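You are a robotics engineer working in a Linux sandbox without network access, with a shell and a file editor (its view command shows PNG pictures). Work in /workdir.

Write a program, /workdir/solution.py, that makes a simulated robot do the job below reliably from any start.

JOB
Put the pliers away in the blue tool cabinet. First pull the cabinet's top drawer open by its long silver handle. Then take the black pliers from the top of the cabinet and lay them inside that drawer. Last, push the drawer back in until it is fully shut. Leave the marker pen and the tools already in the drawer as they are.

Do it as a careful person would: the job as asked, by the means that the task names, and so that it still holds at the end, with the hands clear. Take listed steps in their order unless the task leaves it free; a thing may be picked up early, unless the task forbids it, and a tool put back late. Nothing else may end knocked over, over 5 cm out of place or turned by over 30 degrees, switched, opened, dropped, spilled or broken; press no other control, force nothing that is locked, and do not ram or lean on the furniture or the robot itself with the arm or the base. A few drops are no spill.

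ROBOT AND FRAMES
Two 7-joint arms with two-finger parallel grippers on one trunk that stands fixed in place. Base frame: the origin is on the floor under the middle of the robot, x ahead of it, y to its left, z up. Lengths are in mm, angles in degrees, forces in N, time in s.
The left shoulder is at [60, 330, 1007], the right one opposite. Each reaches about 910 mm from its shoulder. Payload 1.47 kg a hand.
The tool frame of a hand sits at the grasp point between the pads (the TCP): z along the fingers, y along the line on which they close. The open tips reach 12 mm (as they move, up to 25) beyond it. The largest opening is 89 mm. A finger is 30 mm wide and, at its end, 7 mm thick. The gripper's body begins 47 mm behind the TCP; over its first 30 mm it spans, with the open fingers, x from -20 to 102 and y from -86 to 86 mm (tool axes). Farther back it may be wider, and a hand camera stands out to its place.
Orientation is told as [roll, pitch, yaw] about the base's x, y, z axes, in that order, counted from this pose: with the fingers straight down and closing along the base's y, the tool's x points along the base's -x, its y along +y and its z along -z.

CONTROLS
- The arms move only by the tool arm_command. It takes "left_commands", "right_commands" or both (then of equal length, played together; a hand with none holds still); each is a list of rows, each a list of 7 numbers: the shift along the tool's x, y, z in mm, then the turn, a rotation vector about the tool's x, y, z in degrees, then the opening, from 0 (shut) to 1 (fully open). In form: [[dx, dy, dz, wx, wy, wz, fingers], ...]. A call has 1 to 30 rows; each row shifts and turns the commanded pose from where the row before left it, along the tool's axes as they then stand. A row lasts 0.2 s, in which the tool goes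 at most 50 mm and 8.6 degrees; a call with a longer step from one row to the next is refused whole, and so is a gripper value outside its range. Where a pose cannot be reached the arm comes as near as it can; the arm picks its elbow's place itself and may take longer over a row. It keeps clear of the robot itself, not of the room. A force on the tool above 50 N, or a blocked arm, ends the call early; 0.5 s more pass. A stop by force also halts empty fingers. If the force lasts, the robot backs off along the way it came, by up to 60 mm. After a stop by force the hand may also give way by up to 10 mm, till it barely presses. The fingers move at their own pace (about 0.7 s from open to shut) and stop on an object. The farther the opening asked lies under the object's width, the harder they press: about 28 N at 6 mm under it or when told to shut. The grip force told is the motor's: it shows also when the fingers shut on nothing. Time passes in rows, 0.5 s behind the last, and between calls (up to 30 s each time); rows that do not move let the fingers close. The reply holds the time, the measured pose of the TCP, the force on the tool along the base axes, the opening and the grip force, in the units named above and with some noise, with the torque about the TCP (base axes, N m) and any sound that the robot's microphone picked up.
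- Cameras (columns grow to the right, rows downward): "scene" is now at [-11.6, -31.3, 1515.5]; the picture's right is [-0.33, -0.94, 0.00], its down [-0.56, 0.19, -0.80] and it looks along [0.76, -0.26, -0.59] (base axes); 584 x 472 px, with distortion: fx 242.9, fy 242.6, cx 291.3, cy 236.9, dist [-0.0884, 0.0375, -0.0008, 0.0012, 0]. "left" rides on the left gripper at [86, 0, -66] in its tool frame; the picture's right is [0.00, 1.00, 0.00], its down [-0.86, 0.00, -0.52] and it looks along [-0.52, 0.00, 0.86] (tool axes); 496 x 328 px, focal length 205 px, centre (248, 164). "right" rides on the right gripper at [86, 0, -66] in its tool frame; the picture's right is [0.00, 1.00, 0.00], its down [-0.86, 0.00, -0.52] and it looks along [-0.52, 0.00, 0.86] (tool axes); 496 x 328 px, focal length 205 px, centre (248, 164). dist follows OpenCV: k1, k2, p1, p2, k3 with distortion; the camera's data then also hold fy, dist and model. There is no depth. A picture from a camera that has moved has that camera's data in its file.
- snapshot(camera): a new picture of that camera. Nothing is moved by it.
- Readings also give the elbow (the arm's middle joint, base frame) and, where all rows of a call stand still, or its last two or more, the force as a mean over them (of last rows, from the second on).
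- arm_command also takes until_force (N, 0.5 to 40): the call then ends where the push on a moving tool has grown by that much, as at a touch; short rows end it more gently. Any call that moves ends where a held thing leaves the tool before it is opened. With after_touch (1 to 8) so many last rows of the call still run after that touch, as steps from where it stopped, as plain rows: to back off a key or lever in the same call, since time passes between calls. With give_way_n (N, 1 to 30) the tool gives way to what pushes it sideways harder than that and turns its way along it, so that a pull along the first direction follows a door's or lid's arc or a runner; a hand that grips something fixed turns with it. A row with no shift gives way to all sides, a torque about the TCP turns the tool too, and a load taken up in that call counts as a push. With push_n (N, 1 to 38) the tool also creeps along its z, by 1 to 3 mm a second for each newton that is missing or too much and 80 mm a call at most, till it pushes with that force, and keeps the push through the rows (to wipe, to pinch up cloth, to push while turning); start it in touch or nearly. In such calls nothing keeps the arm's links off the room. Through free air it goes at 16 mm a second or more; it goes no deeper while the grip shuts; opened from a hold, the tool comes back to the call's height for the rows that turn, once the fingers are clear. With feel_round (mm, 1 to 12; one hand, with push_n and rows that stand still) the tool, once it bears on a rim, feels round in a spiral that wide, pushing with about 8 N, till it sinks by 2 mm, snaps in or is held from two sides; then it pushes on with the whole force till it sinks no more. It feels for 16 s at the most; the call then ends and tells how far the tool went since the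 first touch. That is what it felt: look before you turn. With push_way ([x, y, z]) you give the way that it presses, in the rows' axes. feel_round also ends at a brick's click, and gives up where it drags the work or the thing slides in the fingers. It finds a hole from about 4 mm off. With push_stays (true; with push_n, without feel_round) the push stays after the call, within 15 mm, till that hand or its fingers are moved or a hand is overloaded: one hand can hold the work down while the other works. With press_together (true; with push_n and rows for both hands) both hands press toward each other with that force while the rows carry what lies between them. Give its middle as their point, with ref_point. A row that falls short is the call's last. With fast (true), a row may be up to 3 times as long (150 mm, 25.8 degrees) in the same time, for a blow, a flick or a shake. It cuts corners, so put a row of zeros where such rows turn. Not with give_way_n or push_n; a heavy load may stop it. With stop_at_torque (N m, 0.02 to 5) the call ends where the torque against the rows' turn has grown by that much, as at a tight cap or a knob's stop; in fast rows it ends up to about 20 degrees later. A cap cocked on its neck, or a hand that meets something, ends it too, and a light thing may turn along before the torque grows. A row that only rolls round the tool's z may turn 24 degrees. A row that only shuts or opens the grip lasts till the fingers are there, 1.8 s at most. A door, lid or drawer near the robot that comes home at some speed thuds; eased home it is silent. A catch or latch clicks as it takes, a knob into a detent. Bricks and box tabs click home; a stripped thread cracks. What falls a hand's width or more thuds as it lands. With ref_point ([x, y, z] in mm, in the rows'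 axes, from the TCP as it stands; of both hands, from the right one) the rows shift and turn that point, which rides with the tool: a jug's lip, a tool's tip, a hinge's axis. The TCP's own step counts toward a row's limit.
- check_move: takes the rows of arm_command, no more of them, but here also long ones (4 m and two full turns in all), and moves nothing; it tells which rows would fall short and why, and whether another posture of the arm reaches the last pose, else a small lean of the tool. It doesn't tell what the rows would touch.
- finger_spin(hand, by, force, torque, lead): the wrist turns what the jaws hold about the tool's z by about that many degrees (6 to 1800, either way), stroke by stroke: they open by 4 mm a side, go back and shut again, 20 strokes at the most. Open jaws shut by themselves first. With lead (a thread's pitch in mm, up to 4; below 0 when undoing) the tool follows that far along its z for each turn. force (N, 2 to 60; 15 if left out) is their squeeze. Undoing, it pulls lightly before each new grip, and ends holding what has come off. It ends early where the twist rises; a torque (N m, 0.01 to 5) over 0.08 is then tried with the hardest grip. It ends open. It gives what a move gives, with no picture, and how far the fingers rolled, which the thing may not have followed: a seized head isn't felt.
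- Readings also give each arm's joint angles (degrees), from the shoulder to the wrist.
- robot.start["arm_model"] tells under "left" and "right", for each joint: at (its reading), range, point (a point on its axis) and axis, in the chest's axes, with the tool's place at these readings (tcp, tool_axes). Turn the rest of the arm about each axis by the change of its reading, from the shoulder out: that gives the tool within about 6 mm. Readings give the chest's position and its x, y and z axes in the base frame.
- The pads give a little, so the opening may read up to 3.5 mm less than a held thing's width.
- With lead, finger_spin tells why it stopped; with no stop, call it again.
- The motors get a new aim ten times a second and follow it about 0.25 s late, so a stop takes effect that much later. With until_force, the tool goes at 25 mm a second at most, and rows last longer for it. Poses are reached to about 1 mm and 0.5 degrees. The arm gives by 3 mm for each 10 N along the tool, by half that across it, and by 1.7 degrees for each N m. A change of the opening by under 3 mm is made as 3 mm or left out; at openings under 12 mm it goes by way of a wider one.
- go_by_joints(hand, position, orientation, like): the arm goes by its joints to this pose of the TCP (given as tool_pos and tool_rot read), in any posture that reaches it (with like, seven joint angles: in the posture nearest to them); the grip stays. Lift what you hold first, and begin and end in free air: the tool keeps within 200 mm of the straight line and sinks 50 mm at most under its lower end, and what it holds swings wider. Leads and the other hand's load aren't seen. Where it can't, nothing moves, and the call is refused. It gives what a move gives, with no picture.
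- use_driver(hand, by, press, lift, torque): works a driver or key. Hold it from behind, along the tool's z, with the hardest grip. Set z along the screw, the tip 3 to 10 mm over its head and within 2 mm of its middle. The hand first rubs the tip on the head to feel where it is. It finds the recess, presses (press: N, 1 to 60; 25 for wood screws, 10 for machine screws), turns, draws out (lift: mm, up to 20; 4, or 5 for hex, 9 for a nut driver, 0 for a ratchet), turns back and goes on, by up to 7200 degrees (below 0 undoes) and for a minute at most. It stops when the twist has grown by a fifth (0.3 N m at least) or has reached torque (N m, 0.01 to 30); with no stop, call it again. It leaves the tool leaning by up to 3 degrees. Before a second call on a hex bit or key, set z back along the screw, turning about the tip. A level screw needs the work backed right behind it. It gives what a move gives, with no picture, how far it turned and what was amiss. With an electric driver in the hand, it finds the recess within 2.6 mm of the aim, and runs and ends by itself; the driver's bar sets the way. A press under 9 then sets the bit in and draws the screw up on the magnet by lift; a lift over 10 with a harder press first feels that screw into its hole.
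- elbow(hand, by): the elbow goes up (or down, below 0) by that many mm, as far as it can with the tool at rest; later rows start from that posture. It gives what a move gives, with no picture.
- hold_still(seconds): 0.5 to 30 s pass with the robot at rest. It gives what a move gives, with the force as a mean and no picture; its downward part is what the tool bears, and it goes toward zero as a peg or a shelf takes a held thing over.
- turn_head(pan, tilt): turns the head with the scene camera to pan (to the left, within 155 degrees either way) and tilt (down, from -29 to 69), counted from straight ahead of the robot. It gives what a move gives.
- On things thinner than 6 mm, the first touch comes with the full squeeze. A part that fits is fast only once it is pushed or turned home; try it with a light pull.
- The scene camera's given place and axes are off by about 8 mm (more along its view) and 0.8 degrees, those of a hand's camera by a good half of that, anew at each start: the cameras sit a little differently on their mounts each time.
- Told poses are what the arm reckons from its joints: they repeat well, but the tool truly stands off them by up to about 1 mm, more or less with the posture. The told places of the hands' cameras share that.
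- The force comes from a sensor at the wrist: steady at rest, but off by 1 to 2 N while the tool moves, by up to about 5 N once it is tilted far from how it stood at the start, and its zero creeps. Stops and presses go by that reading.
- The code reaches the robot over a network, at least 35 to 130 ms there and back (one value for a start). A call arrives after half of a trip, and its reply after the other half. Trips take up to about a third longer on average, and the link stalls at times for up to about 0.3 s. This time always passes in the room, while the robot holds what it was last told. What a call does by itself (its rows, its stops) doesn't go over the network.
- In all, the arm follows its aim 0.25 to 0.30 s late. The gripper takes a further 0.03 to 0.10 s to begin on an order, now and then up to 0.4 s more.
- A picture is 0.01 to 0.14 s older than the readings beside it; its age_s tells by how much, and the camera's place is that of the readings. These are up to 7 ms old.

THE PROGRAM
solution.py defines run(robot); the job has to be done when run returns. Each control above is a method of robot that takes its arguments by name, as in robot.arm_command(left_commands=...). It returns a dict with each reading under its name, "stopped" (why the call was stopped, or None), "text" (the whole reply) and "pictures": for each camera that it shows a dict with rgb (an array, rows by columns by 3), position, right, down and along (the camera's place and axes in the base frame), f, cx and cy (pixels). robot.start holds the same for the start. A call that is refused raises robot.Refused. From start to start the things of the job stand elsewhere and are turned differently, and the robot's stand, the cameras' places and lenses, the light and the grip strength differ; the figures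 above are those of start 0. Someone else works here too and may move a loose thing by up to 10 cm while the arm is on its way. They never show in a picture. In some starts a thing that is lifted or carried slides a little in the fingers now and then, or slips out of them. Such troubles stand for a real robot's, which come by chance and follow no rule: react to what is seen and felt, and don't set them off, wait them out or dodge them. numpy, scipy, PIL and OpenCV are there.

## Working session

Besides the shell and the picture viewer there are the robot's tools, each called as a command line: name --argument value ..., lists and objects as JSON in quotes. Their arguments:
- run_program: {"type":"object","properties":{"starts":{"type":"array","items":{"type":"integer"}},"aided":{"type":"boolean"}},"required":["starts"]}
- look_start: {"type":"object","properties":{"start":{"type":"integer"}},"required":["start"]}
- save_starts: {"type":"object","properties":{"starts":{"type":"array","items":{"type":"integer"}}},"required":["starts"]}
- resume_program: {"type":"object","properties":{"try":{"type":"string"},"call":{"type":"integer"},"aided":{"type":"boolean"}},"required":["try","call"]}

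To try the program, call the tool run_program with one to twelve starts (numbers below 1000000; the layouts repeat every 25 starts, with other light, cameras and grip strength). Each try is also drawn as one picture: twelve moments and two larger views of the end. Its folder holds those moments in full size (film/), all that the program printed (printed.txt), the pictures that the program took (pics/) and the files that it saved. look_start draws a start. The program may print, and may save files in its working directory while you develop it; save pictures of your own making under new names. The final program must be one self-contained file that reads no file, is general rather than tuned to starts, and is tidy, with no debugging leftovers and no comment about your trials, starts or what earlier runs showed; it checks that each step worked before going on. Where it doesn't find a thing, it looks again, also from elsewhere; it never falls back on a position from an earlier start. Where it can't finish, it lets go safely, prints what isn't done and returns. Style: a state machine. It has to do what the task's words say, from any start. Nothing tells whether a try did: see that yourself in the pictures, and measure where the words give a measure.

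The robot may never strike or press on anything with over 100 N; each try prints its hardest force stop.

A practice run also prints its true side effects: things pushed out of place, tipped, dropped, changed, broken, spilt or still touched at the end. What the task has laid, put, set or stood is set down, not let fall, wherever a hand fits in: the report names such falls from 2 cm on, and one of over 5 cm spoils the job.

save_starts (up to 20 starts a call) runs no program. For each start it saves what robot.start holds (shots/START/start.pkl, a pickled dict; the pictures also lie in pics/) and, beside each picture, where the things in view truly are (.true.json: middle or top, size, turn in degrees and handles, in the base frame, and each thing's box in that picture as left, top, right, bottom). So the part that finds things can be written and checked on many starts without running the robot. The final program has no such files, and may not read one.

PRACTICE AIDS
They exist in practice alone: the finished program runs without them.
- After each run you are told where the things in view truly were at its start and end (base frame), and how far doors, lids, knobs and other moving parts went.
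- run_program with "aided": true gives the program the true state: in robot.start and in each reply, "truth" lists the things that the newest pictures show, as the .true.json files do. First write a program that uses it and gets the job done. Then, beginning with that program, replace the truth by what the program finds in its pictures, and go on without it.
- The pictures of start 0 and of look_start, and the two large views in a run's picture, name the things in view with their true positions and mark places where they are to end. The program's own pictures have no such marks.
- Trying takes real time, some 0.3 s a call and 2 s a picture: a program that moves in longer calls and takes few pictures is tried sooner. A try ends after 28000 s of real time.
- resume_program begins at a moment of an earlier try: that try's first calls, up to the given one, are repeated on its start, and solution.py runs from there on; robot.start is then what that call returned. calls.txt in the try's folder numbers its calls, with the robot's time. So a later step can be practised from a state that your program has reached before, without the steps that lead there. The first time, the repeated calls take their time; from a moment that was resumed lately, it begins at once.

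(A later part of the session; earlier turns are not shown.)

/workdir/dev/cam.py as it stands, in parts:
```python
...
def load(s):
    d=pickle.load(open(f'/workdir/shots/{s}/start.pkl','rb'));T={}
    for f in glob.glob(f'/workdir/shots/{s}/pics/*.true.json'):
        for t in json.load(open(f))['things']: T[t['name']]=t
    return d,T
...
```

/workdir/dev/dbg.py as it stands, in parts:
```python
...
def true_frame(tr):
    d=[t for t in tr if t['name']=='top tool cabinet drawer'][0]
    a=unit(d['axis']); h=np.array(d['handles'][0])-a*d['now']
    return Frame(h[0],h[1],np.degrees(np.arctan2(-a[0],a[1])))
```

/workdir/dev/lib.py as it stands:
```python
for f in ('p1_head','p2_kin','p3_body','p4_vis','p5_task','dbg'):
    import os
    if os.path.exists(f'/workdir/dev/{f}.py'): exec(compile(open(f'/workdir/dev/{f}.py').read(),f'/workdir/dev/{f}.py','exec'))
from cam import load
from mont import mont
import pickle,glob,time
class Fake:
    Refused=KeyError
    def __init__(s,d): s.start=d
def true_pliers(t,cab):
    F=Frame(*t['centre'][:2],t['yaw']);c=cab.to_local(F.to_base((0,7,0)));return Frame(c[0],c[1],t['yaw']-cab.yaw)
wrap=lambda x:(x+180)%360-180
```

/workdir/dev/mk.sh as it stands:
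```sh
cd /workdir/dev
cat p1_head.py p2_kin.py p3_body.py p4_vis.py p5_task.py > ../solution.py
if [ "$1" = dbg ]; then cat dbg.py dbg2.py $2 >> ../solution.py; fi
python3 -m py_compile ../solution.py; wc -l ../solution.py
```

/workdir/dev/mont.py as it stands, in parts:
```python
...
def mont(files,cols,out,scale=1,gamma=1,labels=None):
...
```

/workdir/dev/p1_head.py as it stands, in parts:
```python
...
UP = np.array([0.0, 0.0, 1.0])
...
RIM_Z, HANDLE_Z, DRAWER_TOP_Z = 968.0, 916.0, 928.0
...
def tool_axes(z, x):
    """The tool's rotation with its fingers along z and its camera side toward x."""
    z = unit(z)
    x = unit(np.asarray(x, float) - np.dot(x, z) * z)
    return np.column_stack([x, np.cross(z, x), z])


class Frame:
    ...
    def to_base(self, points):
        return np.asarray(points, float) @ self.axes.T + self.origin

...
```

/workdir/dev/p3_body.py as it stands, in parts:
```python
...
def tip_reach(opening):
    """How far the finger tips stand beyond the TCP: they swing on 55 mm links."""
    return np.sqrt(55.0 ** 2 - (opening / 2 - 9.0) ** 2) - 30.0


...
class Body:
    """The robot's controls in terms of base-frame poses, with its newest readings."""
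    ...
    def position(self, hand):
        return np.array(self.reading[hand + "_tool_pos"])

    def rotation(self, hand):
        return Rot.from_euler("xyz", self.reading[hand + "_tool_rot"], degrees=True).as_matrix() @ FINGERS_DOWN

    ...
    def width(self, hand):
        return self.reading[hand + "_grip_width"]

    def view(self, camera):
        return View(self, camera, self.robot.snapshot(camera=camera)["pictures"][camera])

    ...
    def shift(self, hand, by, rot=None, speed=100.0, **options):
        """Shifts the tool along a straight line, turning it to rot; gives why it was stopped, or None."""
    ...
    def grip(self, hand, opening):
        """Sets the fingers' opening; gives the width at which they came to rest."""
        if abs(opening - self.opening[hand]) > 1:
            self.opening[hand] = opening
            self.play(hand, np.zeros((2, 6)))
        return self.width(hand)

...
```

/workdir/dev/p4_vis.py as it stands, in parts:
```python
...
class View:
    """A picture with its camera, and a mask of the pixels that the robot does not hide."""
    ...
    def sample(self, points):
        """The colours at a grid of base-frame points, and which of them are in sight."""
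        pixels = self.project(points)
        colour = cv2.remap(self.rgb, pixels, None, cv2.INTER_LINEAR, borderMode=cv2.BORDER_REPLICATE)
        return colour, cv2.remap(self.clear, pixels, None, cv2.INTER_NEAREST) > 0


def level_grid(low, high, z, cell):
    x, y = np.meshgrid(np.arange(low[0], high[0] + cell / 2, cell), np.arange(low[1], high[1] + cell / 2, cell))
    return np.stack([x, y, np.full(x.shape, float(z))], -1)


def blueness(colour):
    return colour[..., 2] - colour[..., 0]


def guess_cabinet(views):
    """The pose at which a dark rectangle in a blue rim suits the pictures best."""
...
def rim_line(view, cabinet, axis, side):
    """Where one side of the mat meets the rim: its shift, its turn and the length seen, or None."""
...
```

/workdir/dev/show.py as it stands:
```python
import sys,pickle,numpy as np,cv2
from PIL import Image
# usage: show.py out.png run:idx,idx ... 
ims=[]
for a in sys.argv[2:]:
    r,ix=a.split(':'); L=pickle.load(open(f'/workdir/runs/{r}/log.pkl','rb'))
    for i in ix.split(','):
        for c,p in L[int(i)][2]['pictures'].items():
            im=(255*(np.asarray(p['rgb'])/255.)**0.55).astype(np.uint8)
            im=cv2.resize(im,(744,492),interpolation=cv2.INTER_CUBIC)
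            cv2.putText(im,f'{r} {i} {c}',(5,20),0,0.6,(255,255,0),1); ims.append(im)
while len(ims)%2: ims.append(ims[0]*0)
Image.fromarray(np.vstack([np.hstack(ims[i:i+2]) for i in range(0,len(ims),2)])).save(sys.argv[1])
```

```bash
cd /workdir/dev; cat > tr.py <<'E'
import sys,pickle,numpy as np
for r in sys.argv[1:]:
    L=pickle.load(open(f'/workdir/runs/{r}/log.pkl','rb')); last=None; print(r)
    for i,(n,k,o) in enumerate(L):
        t=[t for t in o.get('truth',[]) if t['name']=='pliers']
        if t:
            s=(t[0]['centre'],t[0]['yaw'],t[0].get('tilt'))
            if last is None or np.abs(np.subtract(s[0],last[0])).max()>2 or abs(s[1]-last[1])>1: print('  ',i,n,s,list(o.get('pictures',{})))
            last=s
E
python3 tr.py 007_start7 007_start12 007_start3 007_start8; python3 - <<'E'
import pickle
L=pickle.load(open('/workdir/runs/007_start7/log.pkl','rb'))
print([(i,list(o.get('pictures',{}))) for i,(n,k,o) in enumerate(L)][36:46])
print(L[40][2]['text'])
names=set(t['name'] for n,k,o in L for t in o.get('truth',[])); print(names)
E
```

```text
007_start7
   0 start ([618.0, -396.0, 968.0], 7.0, 1) ['scene', 'right', 'left']
   40 arm_command ([606.0, -450.0, 968.0], 5.0, 1) []
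   44 arm_command ([627.0, -416.0, 968.0], 27.0, 1) []
007_start12
   0 start ([665.0, -311.0, 968.0], -49.0, 1) ['scene', 'right', 'left']
   40 arm_command ([695.0, -349.0, 968.0], -12.0, 1) []
   44 arm_command ([665.0, -365.0, 968.0], -29.0, 1) []
007_start3
   0 start ([600.0, -291.0, 968.0], -41.0, 1) ['scene', 'right', 'left']
   43 arm_command ([595.0, -283.0, 968.0], -45.0, 1) []
   56 arm_command ([594.0, -285.0, 1005.0], -45.0, 1) []
   57 go_by_joints ([589.0, -262.0, 969.0], -33.0, 6) []
   70 arm_command ([578.0, -266.0, 968.0], -20.0, 1) []
   83 arm_command ([577.0, -268.0, 1005.0], -20.0, 1) []
   84 go_by_joints ([577.0, -240.0, 1003.0], -21.0, 3) []
   85 go_by_joints ([576.0, -183.0, 1002.0], -21.0, 5) []
   86 go_by_joints ([580.0, -128.0, 1001.0], -21.0, 5) []
   87 go_by_joints ([584.0, -74.0, 1001.0], -21.0, 5) []
   88 arm_command ([585.0, -73.0, 866.0], -21.0, 5) []
   89 arm_command ([586.0, -74.0, 860.0], -21.0, 1) []
   101 arm_command ([586.0, -364.0, 860.0], -21.0, 1) []
   102 arm_command ([586.0, -381.0, 860.0], -21.0, 1) []
007_start8
   0 start ([643.0, -674.0, 968.0], 148.0, 1) ['scene', 'right', 'left']
   46 arm_command ([643.0, -673.0, 975.0], 149.0, 3) []
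   47 go_by_joints ([642.0, -674.0, 968.0], 150.0, 1) []
   61 arm_command ([646.0, -674.0, 968.0], 153.0, 1) []
   74 arm_command ([645.0, -680.0, 968.0], 157.0, 2) []
   75 arm_command ([640.0, -684.0, 968.0], 163.0, 1) []
   91 arm_command ([642.0, -682.0, 1005.0], 165.0, 1) []
   92 go_by_joints ([657.0, -635.0, 976.0], 165.0, 20) []
   93 go_by_joints ([657.0, -641.0, 968.0], 162.0, 1) []
   107 arm_command ([658.0, -640.0, 1005.0], 163.0, 1) []
   108 go_by_joints ([661.0, -618.0, 1006.0], 166.0, 1) []
   109 go_by_joints ([670.0, -531.0, 1005.0], -180.0, 1) []
   110 go_by_joints ([681.0, -442.0, 1006.0], -165.0, 1) []
   111 go_by_joints ([694.0, -353.0, 1005.0], -151.0, 1) []
   112 go_by_joints ([708.0, -265.0, 1006.0], -137.0, 1) []
   113 arm_command ([710.0, -265.0, 868.0], -137.0, 3) []
   114 arm_command ([711.0, -265.0, 861.0], -137.0, 3) []
   130 arm_command ([710.0, -575.0, 860.0], -138.0, 1) []
[(36, []), (37, ['right']), (38, []), (39, []), (40, []), (41, []), (42, []), (43, []), (44, []), (45, [])]
time: 85.4
left_tool_pos: [185.3, 546.5, 1206.7]
left_tool_rot: [0.1, -0.1, 60.3]
left_force: [-0.2, -0.2, -0.2]
left_torque: [0.03, -0.04, 0.0]
left_grip_width: 88.8
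left_grip_force: 0.0
left_joint angles: [38.4, -62.3, -29.6, 103.0, -35.0, 130.3, -120.4]
left_elbow: [-110.0, 497.8, 1184.0]
right_tool_pos: [592.2, -384.3, 980.5]
right_tool_rot: [0.1, 8.0, -173.3]
right_force: [0.2, -0.1, -0.3]
right_torque: [0.02, 0.03, 0.01]
right_grip_width: 78.8
right_grip_force: 0.0
right_joint angles: [16.1, 6.7, -23.5, 109.4, 5.3, 56.7, -16.4]
right_elbow: [145.0, -327.1, 1292.0]
right joints allow a turn about the tool's z of: [190.0, -160.0]
chest position: [0.0, 0.1, 1007.1]
chest axes: [[1.0, 0.0, 0.0], [0.0, 1.0, 0.0], [0.0, 0.0, 1.0]]
head pan, tilt: [-25.9, 40.8]
{'third tool cabinet drawer', 'pliers', 'hard plastic tile mould', 'adjustable spanner', 'marker cap', 'second tool cabinet drawer', 'top tool cabinet drawer inside', 'fourth tool cabinet drawer', 'spanner', 'bottom right fittings cabinet drawer', 'top tool cabinet drawer', 'marker'}
```

```bash
cd /workdir/dev; cat > x1.py <<'E'

def _run(robot):
    b=Body(robot); h='right'
    # finger reach against opening: touch the bare mat at several openings, fingers straight down
    b.shift(h,60*UP)
    r=b.rotation(h); b.shift(h,np.array([0,40.,0]),tool_axes(-UP,r[:,0]))
    for w in (89,79,70,62,54,40,23,0):
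        b.grip(h,w)
        b.shift(h,(959+tip_reach(w)+6-b.position(h)[2])*UP,until_force=4)
        b.shift(h,-14*UP,speed=6,until_force=3)
        print('reach',w,b.width(h),b.position(h)[2]-959,round(tip_reach(w),1),b.reading[h+'_force'],b.reading[h+'_tool_rot'])
        b.shift(h,16*UP)
E
sh mk.sh dbg x1.py
```

```text
1326 ../solution.py
```

resume_program --try "007_start7" --call 43

```text
start 7: the program ran to its end; ended at 135 s after 34 calls; force stops 0; side effects: none; picture: runs/009_start7/film.png
truly, at the start (base frame, mm): top tool cabinet drawer middle [700.0, -367.0, 872.0], slid to 0.0 (shut 0.0, open 375.0); pliers middle [618.0, -396.0, 968.0], turned 7.0 degrees; marker middle [481.0, -413.0, 968.0], turned 0.0 degrees; marker cap middle [481.0, -465.0, 968.0], turned 0.0 degrees
truly, at the end (base frame, mm): top tool cabinet drawer middle [700.0, -60.0, 872.0], slid to 307.8 (shut 0.0, open 375.0); pliers middle [607.0, -446.0, 968.0], turned 6.0 degrees; top tool cabinet drawer inside top [700.0, -149.0, 852.0], turned 180.0 degrees; marker middle [481.0, -413.0, 968.0], turned 0.0 degrees; marker cap middle [481.0, -465.0, 968.0], turned 0.0 degrees; adjustable spanner middle [732.0, -257.0, 860.0], turned 171.0 degrees; second tool cabinet drawer middle [700.0, -367.0, 779.0], slid to 0.0 (shut 0.0, open 375.0); third tool cabinet drawer middle [700.0, -367.0, 685.0], slid to 0.0 (shut 0.0, open 375.0); spanner middle [703.0, -58.0, 856.0], turned 149.0 degrees; bottom right fittings cabinet drawer middle [594.0, -614.0, 1282.0], slid to 0.0 (shut 0.0, open 125.0); bottom middle fittings cabinet drawer middle [700.0, -614.0, 1282.0], slid to 0.0 (shut 0.0, open 125.0); fourth tool cabinet drawer middle [700.0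, -367.0, 592.0], slid to 0.0 (shut 0.0, open 375.0); bottom left fittings cabinet drawer middle [806.0, -614.0, 1282.0], slid to 0.0 (shut 0.0, open 125.0)
truly, parts that move: top tool cabinet drawer slides from 0 (shut) to 375 (open) mm: 0 at the start, 0 to 307.8 on the way, 307.8 at the end; second tool cabinet drawer slides from 0 (shut) to 375 (open) mm: 0 at the start, 0 to 0 on the way, 0 at the end; third tool cabinet drawer slides from 0 (shut) to 375 (open) mm: 0 at the start, 0 to 0 on the way, 0 at the end; bottom right fittings cabinet drawer slides from 0 (shut) to 125 (open) mm: 0 at the start, 0 to 0 on the way, 0 at the end; bottom middle fittings cabinet drawer slides from 0 (shut) to 125 (open) mm: 0 at the start, 0 to 0 on the way, 0 at the end; fourth tool cabinet drawer slides from 0 (shut) to 375 (open) mm: 0 at the start, 0 to 0 on the way, 0 at the end; bottom left fittings cabinet drawer slides from 0 (shut) to 125 (open) mm: 0 at the start, 0 to 0 on the way, 0 at the end; top right fittings cabinet drawer slides from 0 (shut) to 125 (open) mm: 0 at the start, 0 to 0 on the way, 0 at the end
reach 89 88.8 27.299999999999955 12.0 [-0.7, 1.2, 0.7] [0.4, 0.2, -173.6]
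reach 79 78.8 30.799999999999955 15.8 [-0.6, 0.8, 1.2] [0.1, 0.0, -173.6]
reach 70 70.0 33.5 18.5 [-0.3, 0.5, 0.7] [0.1, 0.0, -173.6]
reach 62 62.0 34.0 20.4 [0.2, 0.0, 0.5] [0.0, 0.0, -173.6]
reach 54 54.0 26.0 22.0 [-0.2, 0.5, -0.4] [0.0, 0.0, -173.6]
reach 40 40.0 25.399999999999977 23.9 [-0.4, 0.4, 0.0] [0.0, 0.0, -173.6]
reach 23 22.8 26.5 24.9 [-0.4, 0.0, 0.1] [0.0, 0.1, -173.6]
reach 0 0.0 25.799999999999955 24.3 [-0.3, 0.0, 0.5] [0.0, 0.1, -173.6]
```

View /workdir/runs/007_start6/film.png

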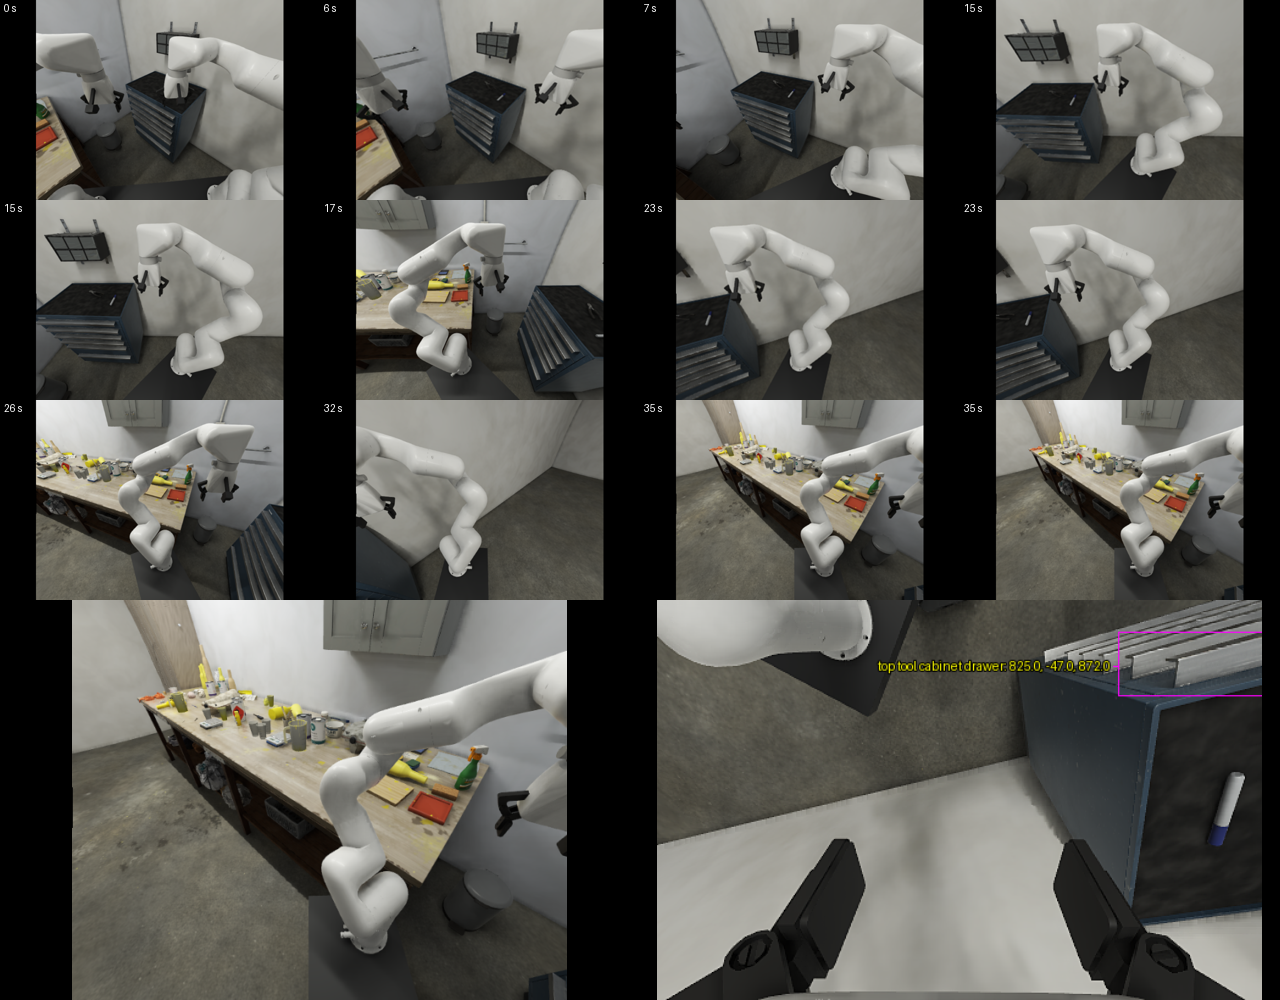

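```bash
cd /workdir/dev; sed -i 's/np.array(\[0,40.,0\])/np.array([0,75.,0])/' x1.py; sh mk.sh dbg x1.py
cat >> lib.py <<'E'
def run_views(r):
    "[(index, View, reply)] of a logged run, and the log"
    L=pickle.load(open(f'/workdir/runs/{r}/log.pkl','rb')); b=Body(Fake(L[0][2])); out=[]
    for i,(n,k,o) in enumerate(L):
        if 'left_tool_pos' in o: b.reading=o
        for c,p in o.get('pictures',{}).items(): out.append((i,View(b,c,p),o))
    return out,L
E
cat > t4.py <<'E'
from lib import *
vs,L=run_views('007_start6'); T=true_frame(L[0][2]['truth']); print(T.origin,T.yaw)
for n in (3,7,11):
    views=[v for i,v,o in vs[:n]]
    g=guess_cabinet(views); print(n,[v.camera for v in views],g.origin,g.yaw)
views=[v for i,v,o in vs[:7]]
for v in views: print(v.camera,[ (lambda l:l and np.round(l,1).tolist())(rim_line(v,T,ax,sd)) for ax in (0,1) for sd in (-1,1)])
ims=[]
for v in views:
    c,s=v.sample(T.to_base(level_grid((-450,-600),(450,100),RIM_Z,2)))
    ims.append((c*s[...,None])[...,::-1].astype(np.uint8)); ims.append(np.dstack([np.clip(128+4*blueness(c),0,255)*s]*3).astype(np.uint8))
mont([ims[i] for i in (0,1,2,3,10,11,12,13)],4,'/tmp/a2.png',0.8,0.7)
E
python3 t4.py
```

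```text
1326 ../solution.py
[710.  68.   0.] 45.0
3 ['scene', 'right', 'left'] [700.97165191  68.61117632   0.        ] 46
7 ['scene', 'right', 'left', 'left', 'right', 'scene', 'scene'] [692.97165191  60.61117632   0.        ] 46
11 ['scene', 'right', 'left', 'left', 'right', 'scene', 'scene', 'left', 'right', 'scene', 'scene'] [692.97165191  60.61117632   0.        ] 46
scene [[-6.1, -0.2, 118.3], None, None, [-0.4, 0.4, 339.4]]
right [None, None, None, [12.1, 0.3, 299.3]]
left [[8.2, -0.4, 118.3], None, None, [5.9, 0.6, 649.7]]
left [None, None, None, None]
right [[1.0, 0.0, 178.9], None, None, None]
scene [[-8.1, 0.0, 237.8], None, None, [2.1, 0.2, 599.7]]
scene [[-3.2, -0.1, 379.5], None, None, [-3.1, 0.5, 539.6]]
```

resume_program --try "007_start7" --call 43

```text
start 7: the program ran to its end; ended at 136 s after 34 calls; force stops 0; side effects: none; picture: runs/010_start7/film.png
truly, at the start (base frame, mm): top tool cabinet drawer middle [700.0, -367.0, 872.0], slid to 0.0 (shut 0.0, open 375.0); pliers middle [618.0, -396.0, 968.0], turned 7.0 degrees; marker middle [481.0, -413.0, 968.0], turned 0.0 degrees; marker cap middle [481.0, -465.0, 968.0], turned 0.0 degrees
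truly, at the end (base frame, mm): top tool cabinet drawer middle [700.0, -60.0, 872.0], slid to 307.8 (shut 0.0, open 375.0); pliers middle [607.0, -446.0, 968.0], turned 6.0 degrees; top tool cabinet drawer inside top [700.0, -149.0, 852.0], turned 180.0 degrees; marker middle [481.0, -413.0, 968.0], turned 0.0 degrees; marker cap middle [481.0, -465.0, 968.0], turned 0.0 degrees; adjustable spanner middle [732.0, -257.0, 860.0], turned 171.0 degrees; second tool cabinet drawer middle [700.0, -367.0, 779.0], slid to 0.0 (shut 0.0, open 375.0); spanner middle [703.0, -58.0, 856.0], turned 149.0 degrees; third tool cabinet drawer middle [700.0, -367.0, 685.0], slid to 0.0 (shut 0.0, open 375.0); bottom right fittings cabinet drawer middle [594.0, -614.0, 1282.0], slid to 0.0 (shut 0.0, open 125.0); fourth tool cabinet drawer middle [700.0, -367.0, 592.0], slid to 0.0 (shut 0.0, open 375.0); bottom middle fittings cabinet drawer middle [700.0, -614.0, 1282.0], slid to 0.0 (shut 0.0, open 125.0)
truly, parts that move: top tool cabinet drawer slides from 0 (shut) to 375 (open) mm: 0 at the start, 0 to 307.8 on the way, 307.8 at the end; second tool cabinet drawer slides from 0 (shut) to 375 (open) mm: 0 at the start, 0 to 0 on the way, 0 at the end; third tool cabinet drawer slides from 0 (shut) to 375 (open) mm: 0 at the start, 0 to 0 on the way, 0 at the end; bottom right fittings cabinet drawer slides from 0 (shut) to 125 (open) mm: 0 at the start, 0 to 0 on the way, 0 at the end; bottom middle fittings cabinet drawer slides from 0 (shut) to 125 (open) mm: 0 at the start, 0 to 0 on the way, 0 at the end; fourth tool cabinet drawer slides from 0 (shut) to 375 (open) mm: 0 at the start, 0 to 0 on the way, 0 at the end; bottom left fittings cabinet drawer slides from 0 (shut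) to 125 (open) mm: 0 at the start, 0 to 0 on the way, 0 at the end; top right fittings cabinet drawer slides from 0 (shut) to 125 (open) mm: 0 at the start, 0 to 0 on the way, 0 at the end
reach 89 88.8 13.399999999999977 12.0 [-0.5, 0.2, 0.1] [0.0, 0.1, -173.6]
reach 79 78.8 17.399999999999977 15.8 [-0.1, 0.1, 0.2] [0.0, 0.1, -173.6]
reach 70 70.0 20.0 18.5 [-0.2, -0.1, 0.2] [0.0, 0.2, -173.6]
reach 62 62.0 22.0 20.4 [-0.5, -0.2, 0.1] [-0.1, 0.0, -173.6]
reach 54 54.0 23.600000000000023 22.0 [-0.6, 0.1, 0.2] [-0.1, 0.0, -173.6]
reach 40 40.0 25.600000000000023 23.9 [-0.4, 0.3, 0.1] [-0.1, 0.0, -173.6]
reach 23 22.8 26.299999999999955 24.9 [-0.5, 0.1, 0.2] [-0.1, 0.0, -173.6]
reach 0 0.0 25.600000000000023 24.3 [-0.3, 0.1, 0.5] [-0.1, 0.0, -173.6]
```

View /tmp/a2.png

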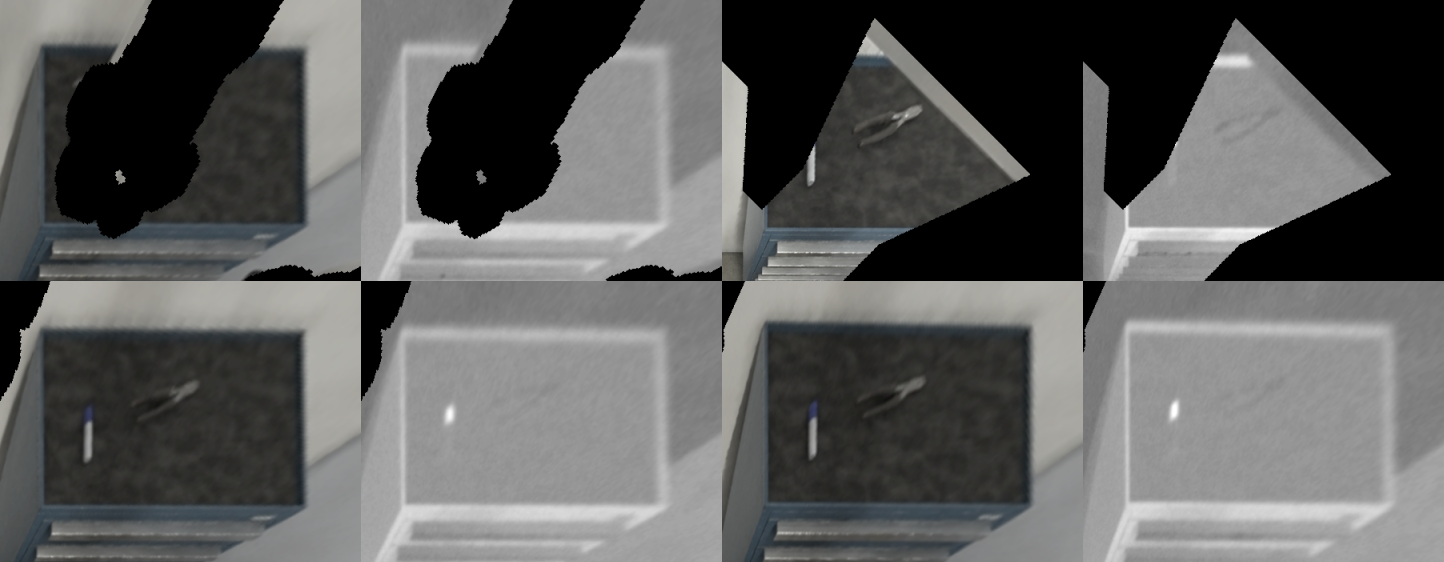

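```bash
cd /workdir/dev; cat > x1.py <<'E'

def _run(robot):
    b=Body(robot); h='left' if abs(b.width('left')-79)<2 else 'right'
    def tr(r):
        return [(t['centre'],t['yaw'],t['tilt']) for t in r.get('truth',[]) if t['name']=='pliers']
    b.view(h)
    b.grip(h,57); b.grip(h,0); b.view(h)
    b.shift(h,38*UP,speed=50); print(tr(b.reading),b.width(h),b.reading[h+'_grip_force'])
    b.view(h)
E
sh mk.sh dbg x1.py
```

```text
1323 ../solution.py
```

resume_program --try "007_start10" --call 45 --aided true

```text
start 10: the program ran to its end; ended at 87 s after 6 calls; force stops 0; side effects: pliers is still touched; pliers/arm is still touched; picture: runs/011_start10/film.png
truly, at the start (base frame, mm): top tool cabinet drawer middle [700.0, -367.0, 872.0], slid to 0.0 (shut 0.0, open 375.0); pliers middle [717.0, -424.0, 968.0], turned -37.0 degrees; marker cap middle [481.0, -465.0, 968.0], turned 0.0 degrees; marker middle [481.0, -413.0, 968.0], turned 0.0 degrees; bottom right fittings cabinet drawer middle [594.0, -614.0, 1282.0], slid to 0.0 (shut 0.0, open 125.0); top right fittings cabinet drawer middle [594.0, -614.0, 1363.0], slid to 0.0 (shut 0.0, open 125.0)
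truly, at the end (base frame, mm): top tool cabinet drawer middle [700.0, -59.0, 872.0], slid to 308.0 (shut 0.0, open 375.0); pliers middle [718.0, -423.0, 1005.0], turned -37.0 degrees; top tool cabinet drawer inside top [700.0, -149.0, 852.0], turned 180.0 degrees; adjustable spanner middle [732.0, -257.0, 860.0], turned 171.0 degrees; marker middle [481.0, -413.0, 968.0], turned 0.0 degrees; marker cap middle [481.0, -465.0, 968.0], turned 0.0 degrees; second tool cabinet drawer middle [700.0, -367.0, 779.0], slid to 0.0 (shut 0.0, open 375.0); bottom middle fittings cabinet drawer middle [700.0, -614.0, 1282.0], slid to 0.0 (shut 0.0, open 125.0); third tool cabinet drawer middle [700.0, -367.0, 685.0], slid to 0.0 (shut 0.0, open 375.0); bottom left fittings cabinet drawer middle [806.0, -614.0, 1282.0], slid to 0.0 (shut 0.0, open 125.0); bottom right fittings cabinet drawer middle [594.0, -614.0, 1282.0], slid to 0.0 (shut 0.0, open 125.0); spanner middle [703.0, -58.0, 856.0], turned 149.0 degrees; top middle fittings cabinet drawer middle [700.0, -614.0, 1363.0], slid to 0.0 (shut 0.0, open 125.0); top left fittings cabinet drawer middle [806.0, -614.0, 1363.0], slid to 0.0 (shut 0.0, open 125.0); top right fittings cabinet drawer middle [594.0, -614.0, 1363.0], slid to 0.0 (shut 0.0, open 125.0); fourth tool cabinet drawer middle [700.0, -367.0, 592.0], slid to 0.0 (shut 0.0, open 375.0)
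truly, parts that move: top tool cabinet drawer slides from 0 (shut) to 375 (open) mm: 0 at the start, 0 to 308 on the way, 308 at the end; bottom right fittings cabinet drawer slides from 0 (shut) to 125 (open) mm: 0 at the start, 0 to 0 on the way, 0 at the end; top right fittings cabinet drawer slides from 0 (shut) to 125 (open) mm: 0 at the start, 0 to 0 on the way, 0 at the end; bottom middle fittings cabinet drawer slides from 0 (shut) to 125 (open) mm: 0 at the start, 0 to 0 on the way, 0 at the end; top middle fittings cabinet drawer slides from 0 (shut) to 125 (open) mm: 0 at the start, 0 to 0 on the way, 0 at the end; bottom left fittings cabinet drawer slides from 0 (shut) to 125 (open) mm: 0 at the start, 0 to 0 on the way, 0 at the end; top left fittings cabinet drawer slides from 0 (shut) to 125 (open) mm: 0 at the start, 0 to 0 on the way, 0 at the end; second tool cabinet drawer slides from 0 (shut) to 375 (open) mm: 0 at the start, 0 to 0 on the way, 0 at the end
[([718.0, -423.0, 1005.0], -37.0, 1)] 54.4 27.7
```

```bash
cd /workdir/dev; python3 show.py /tmp/a3.png 011_start10:1,4,6 008_start7:1
```

```text
(no output)
```

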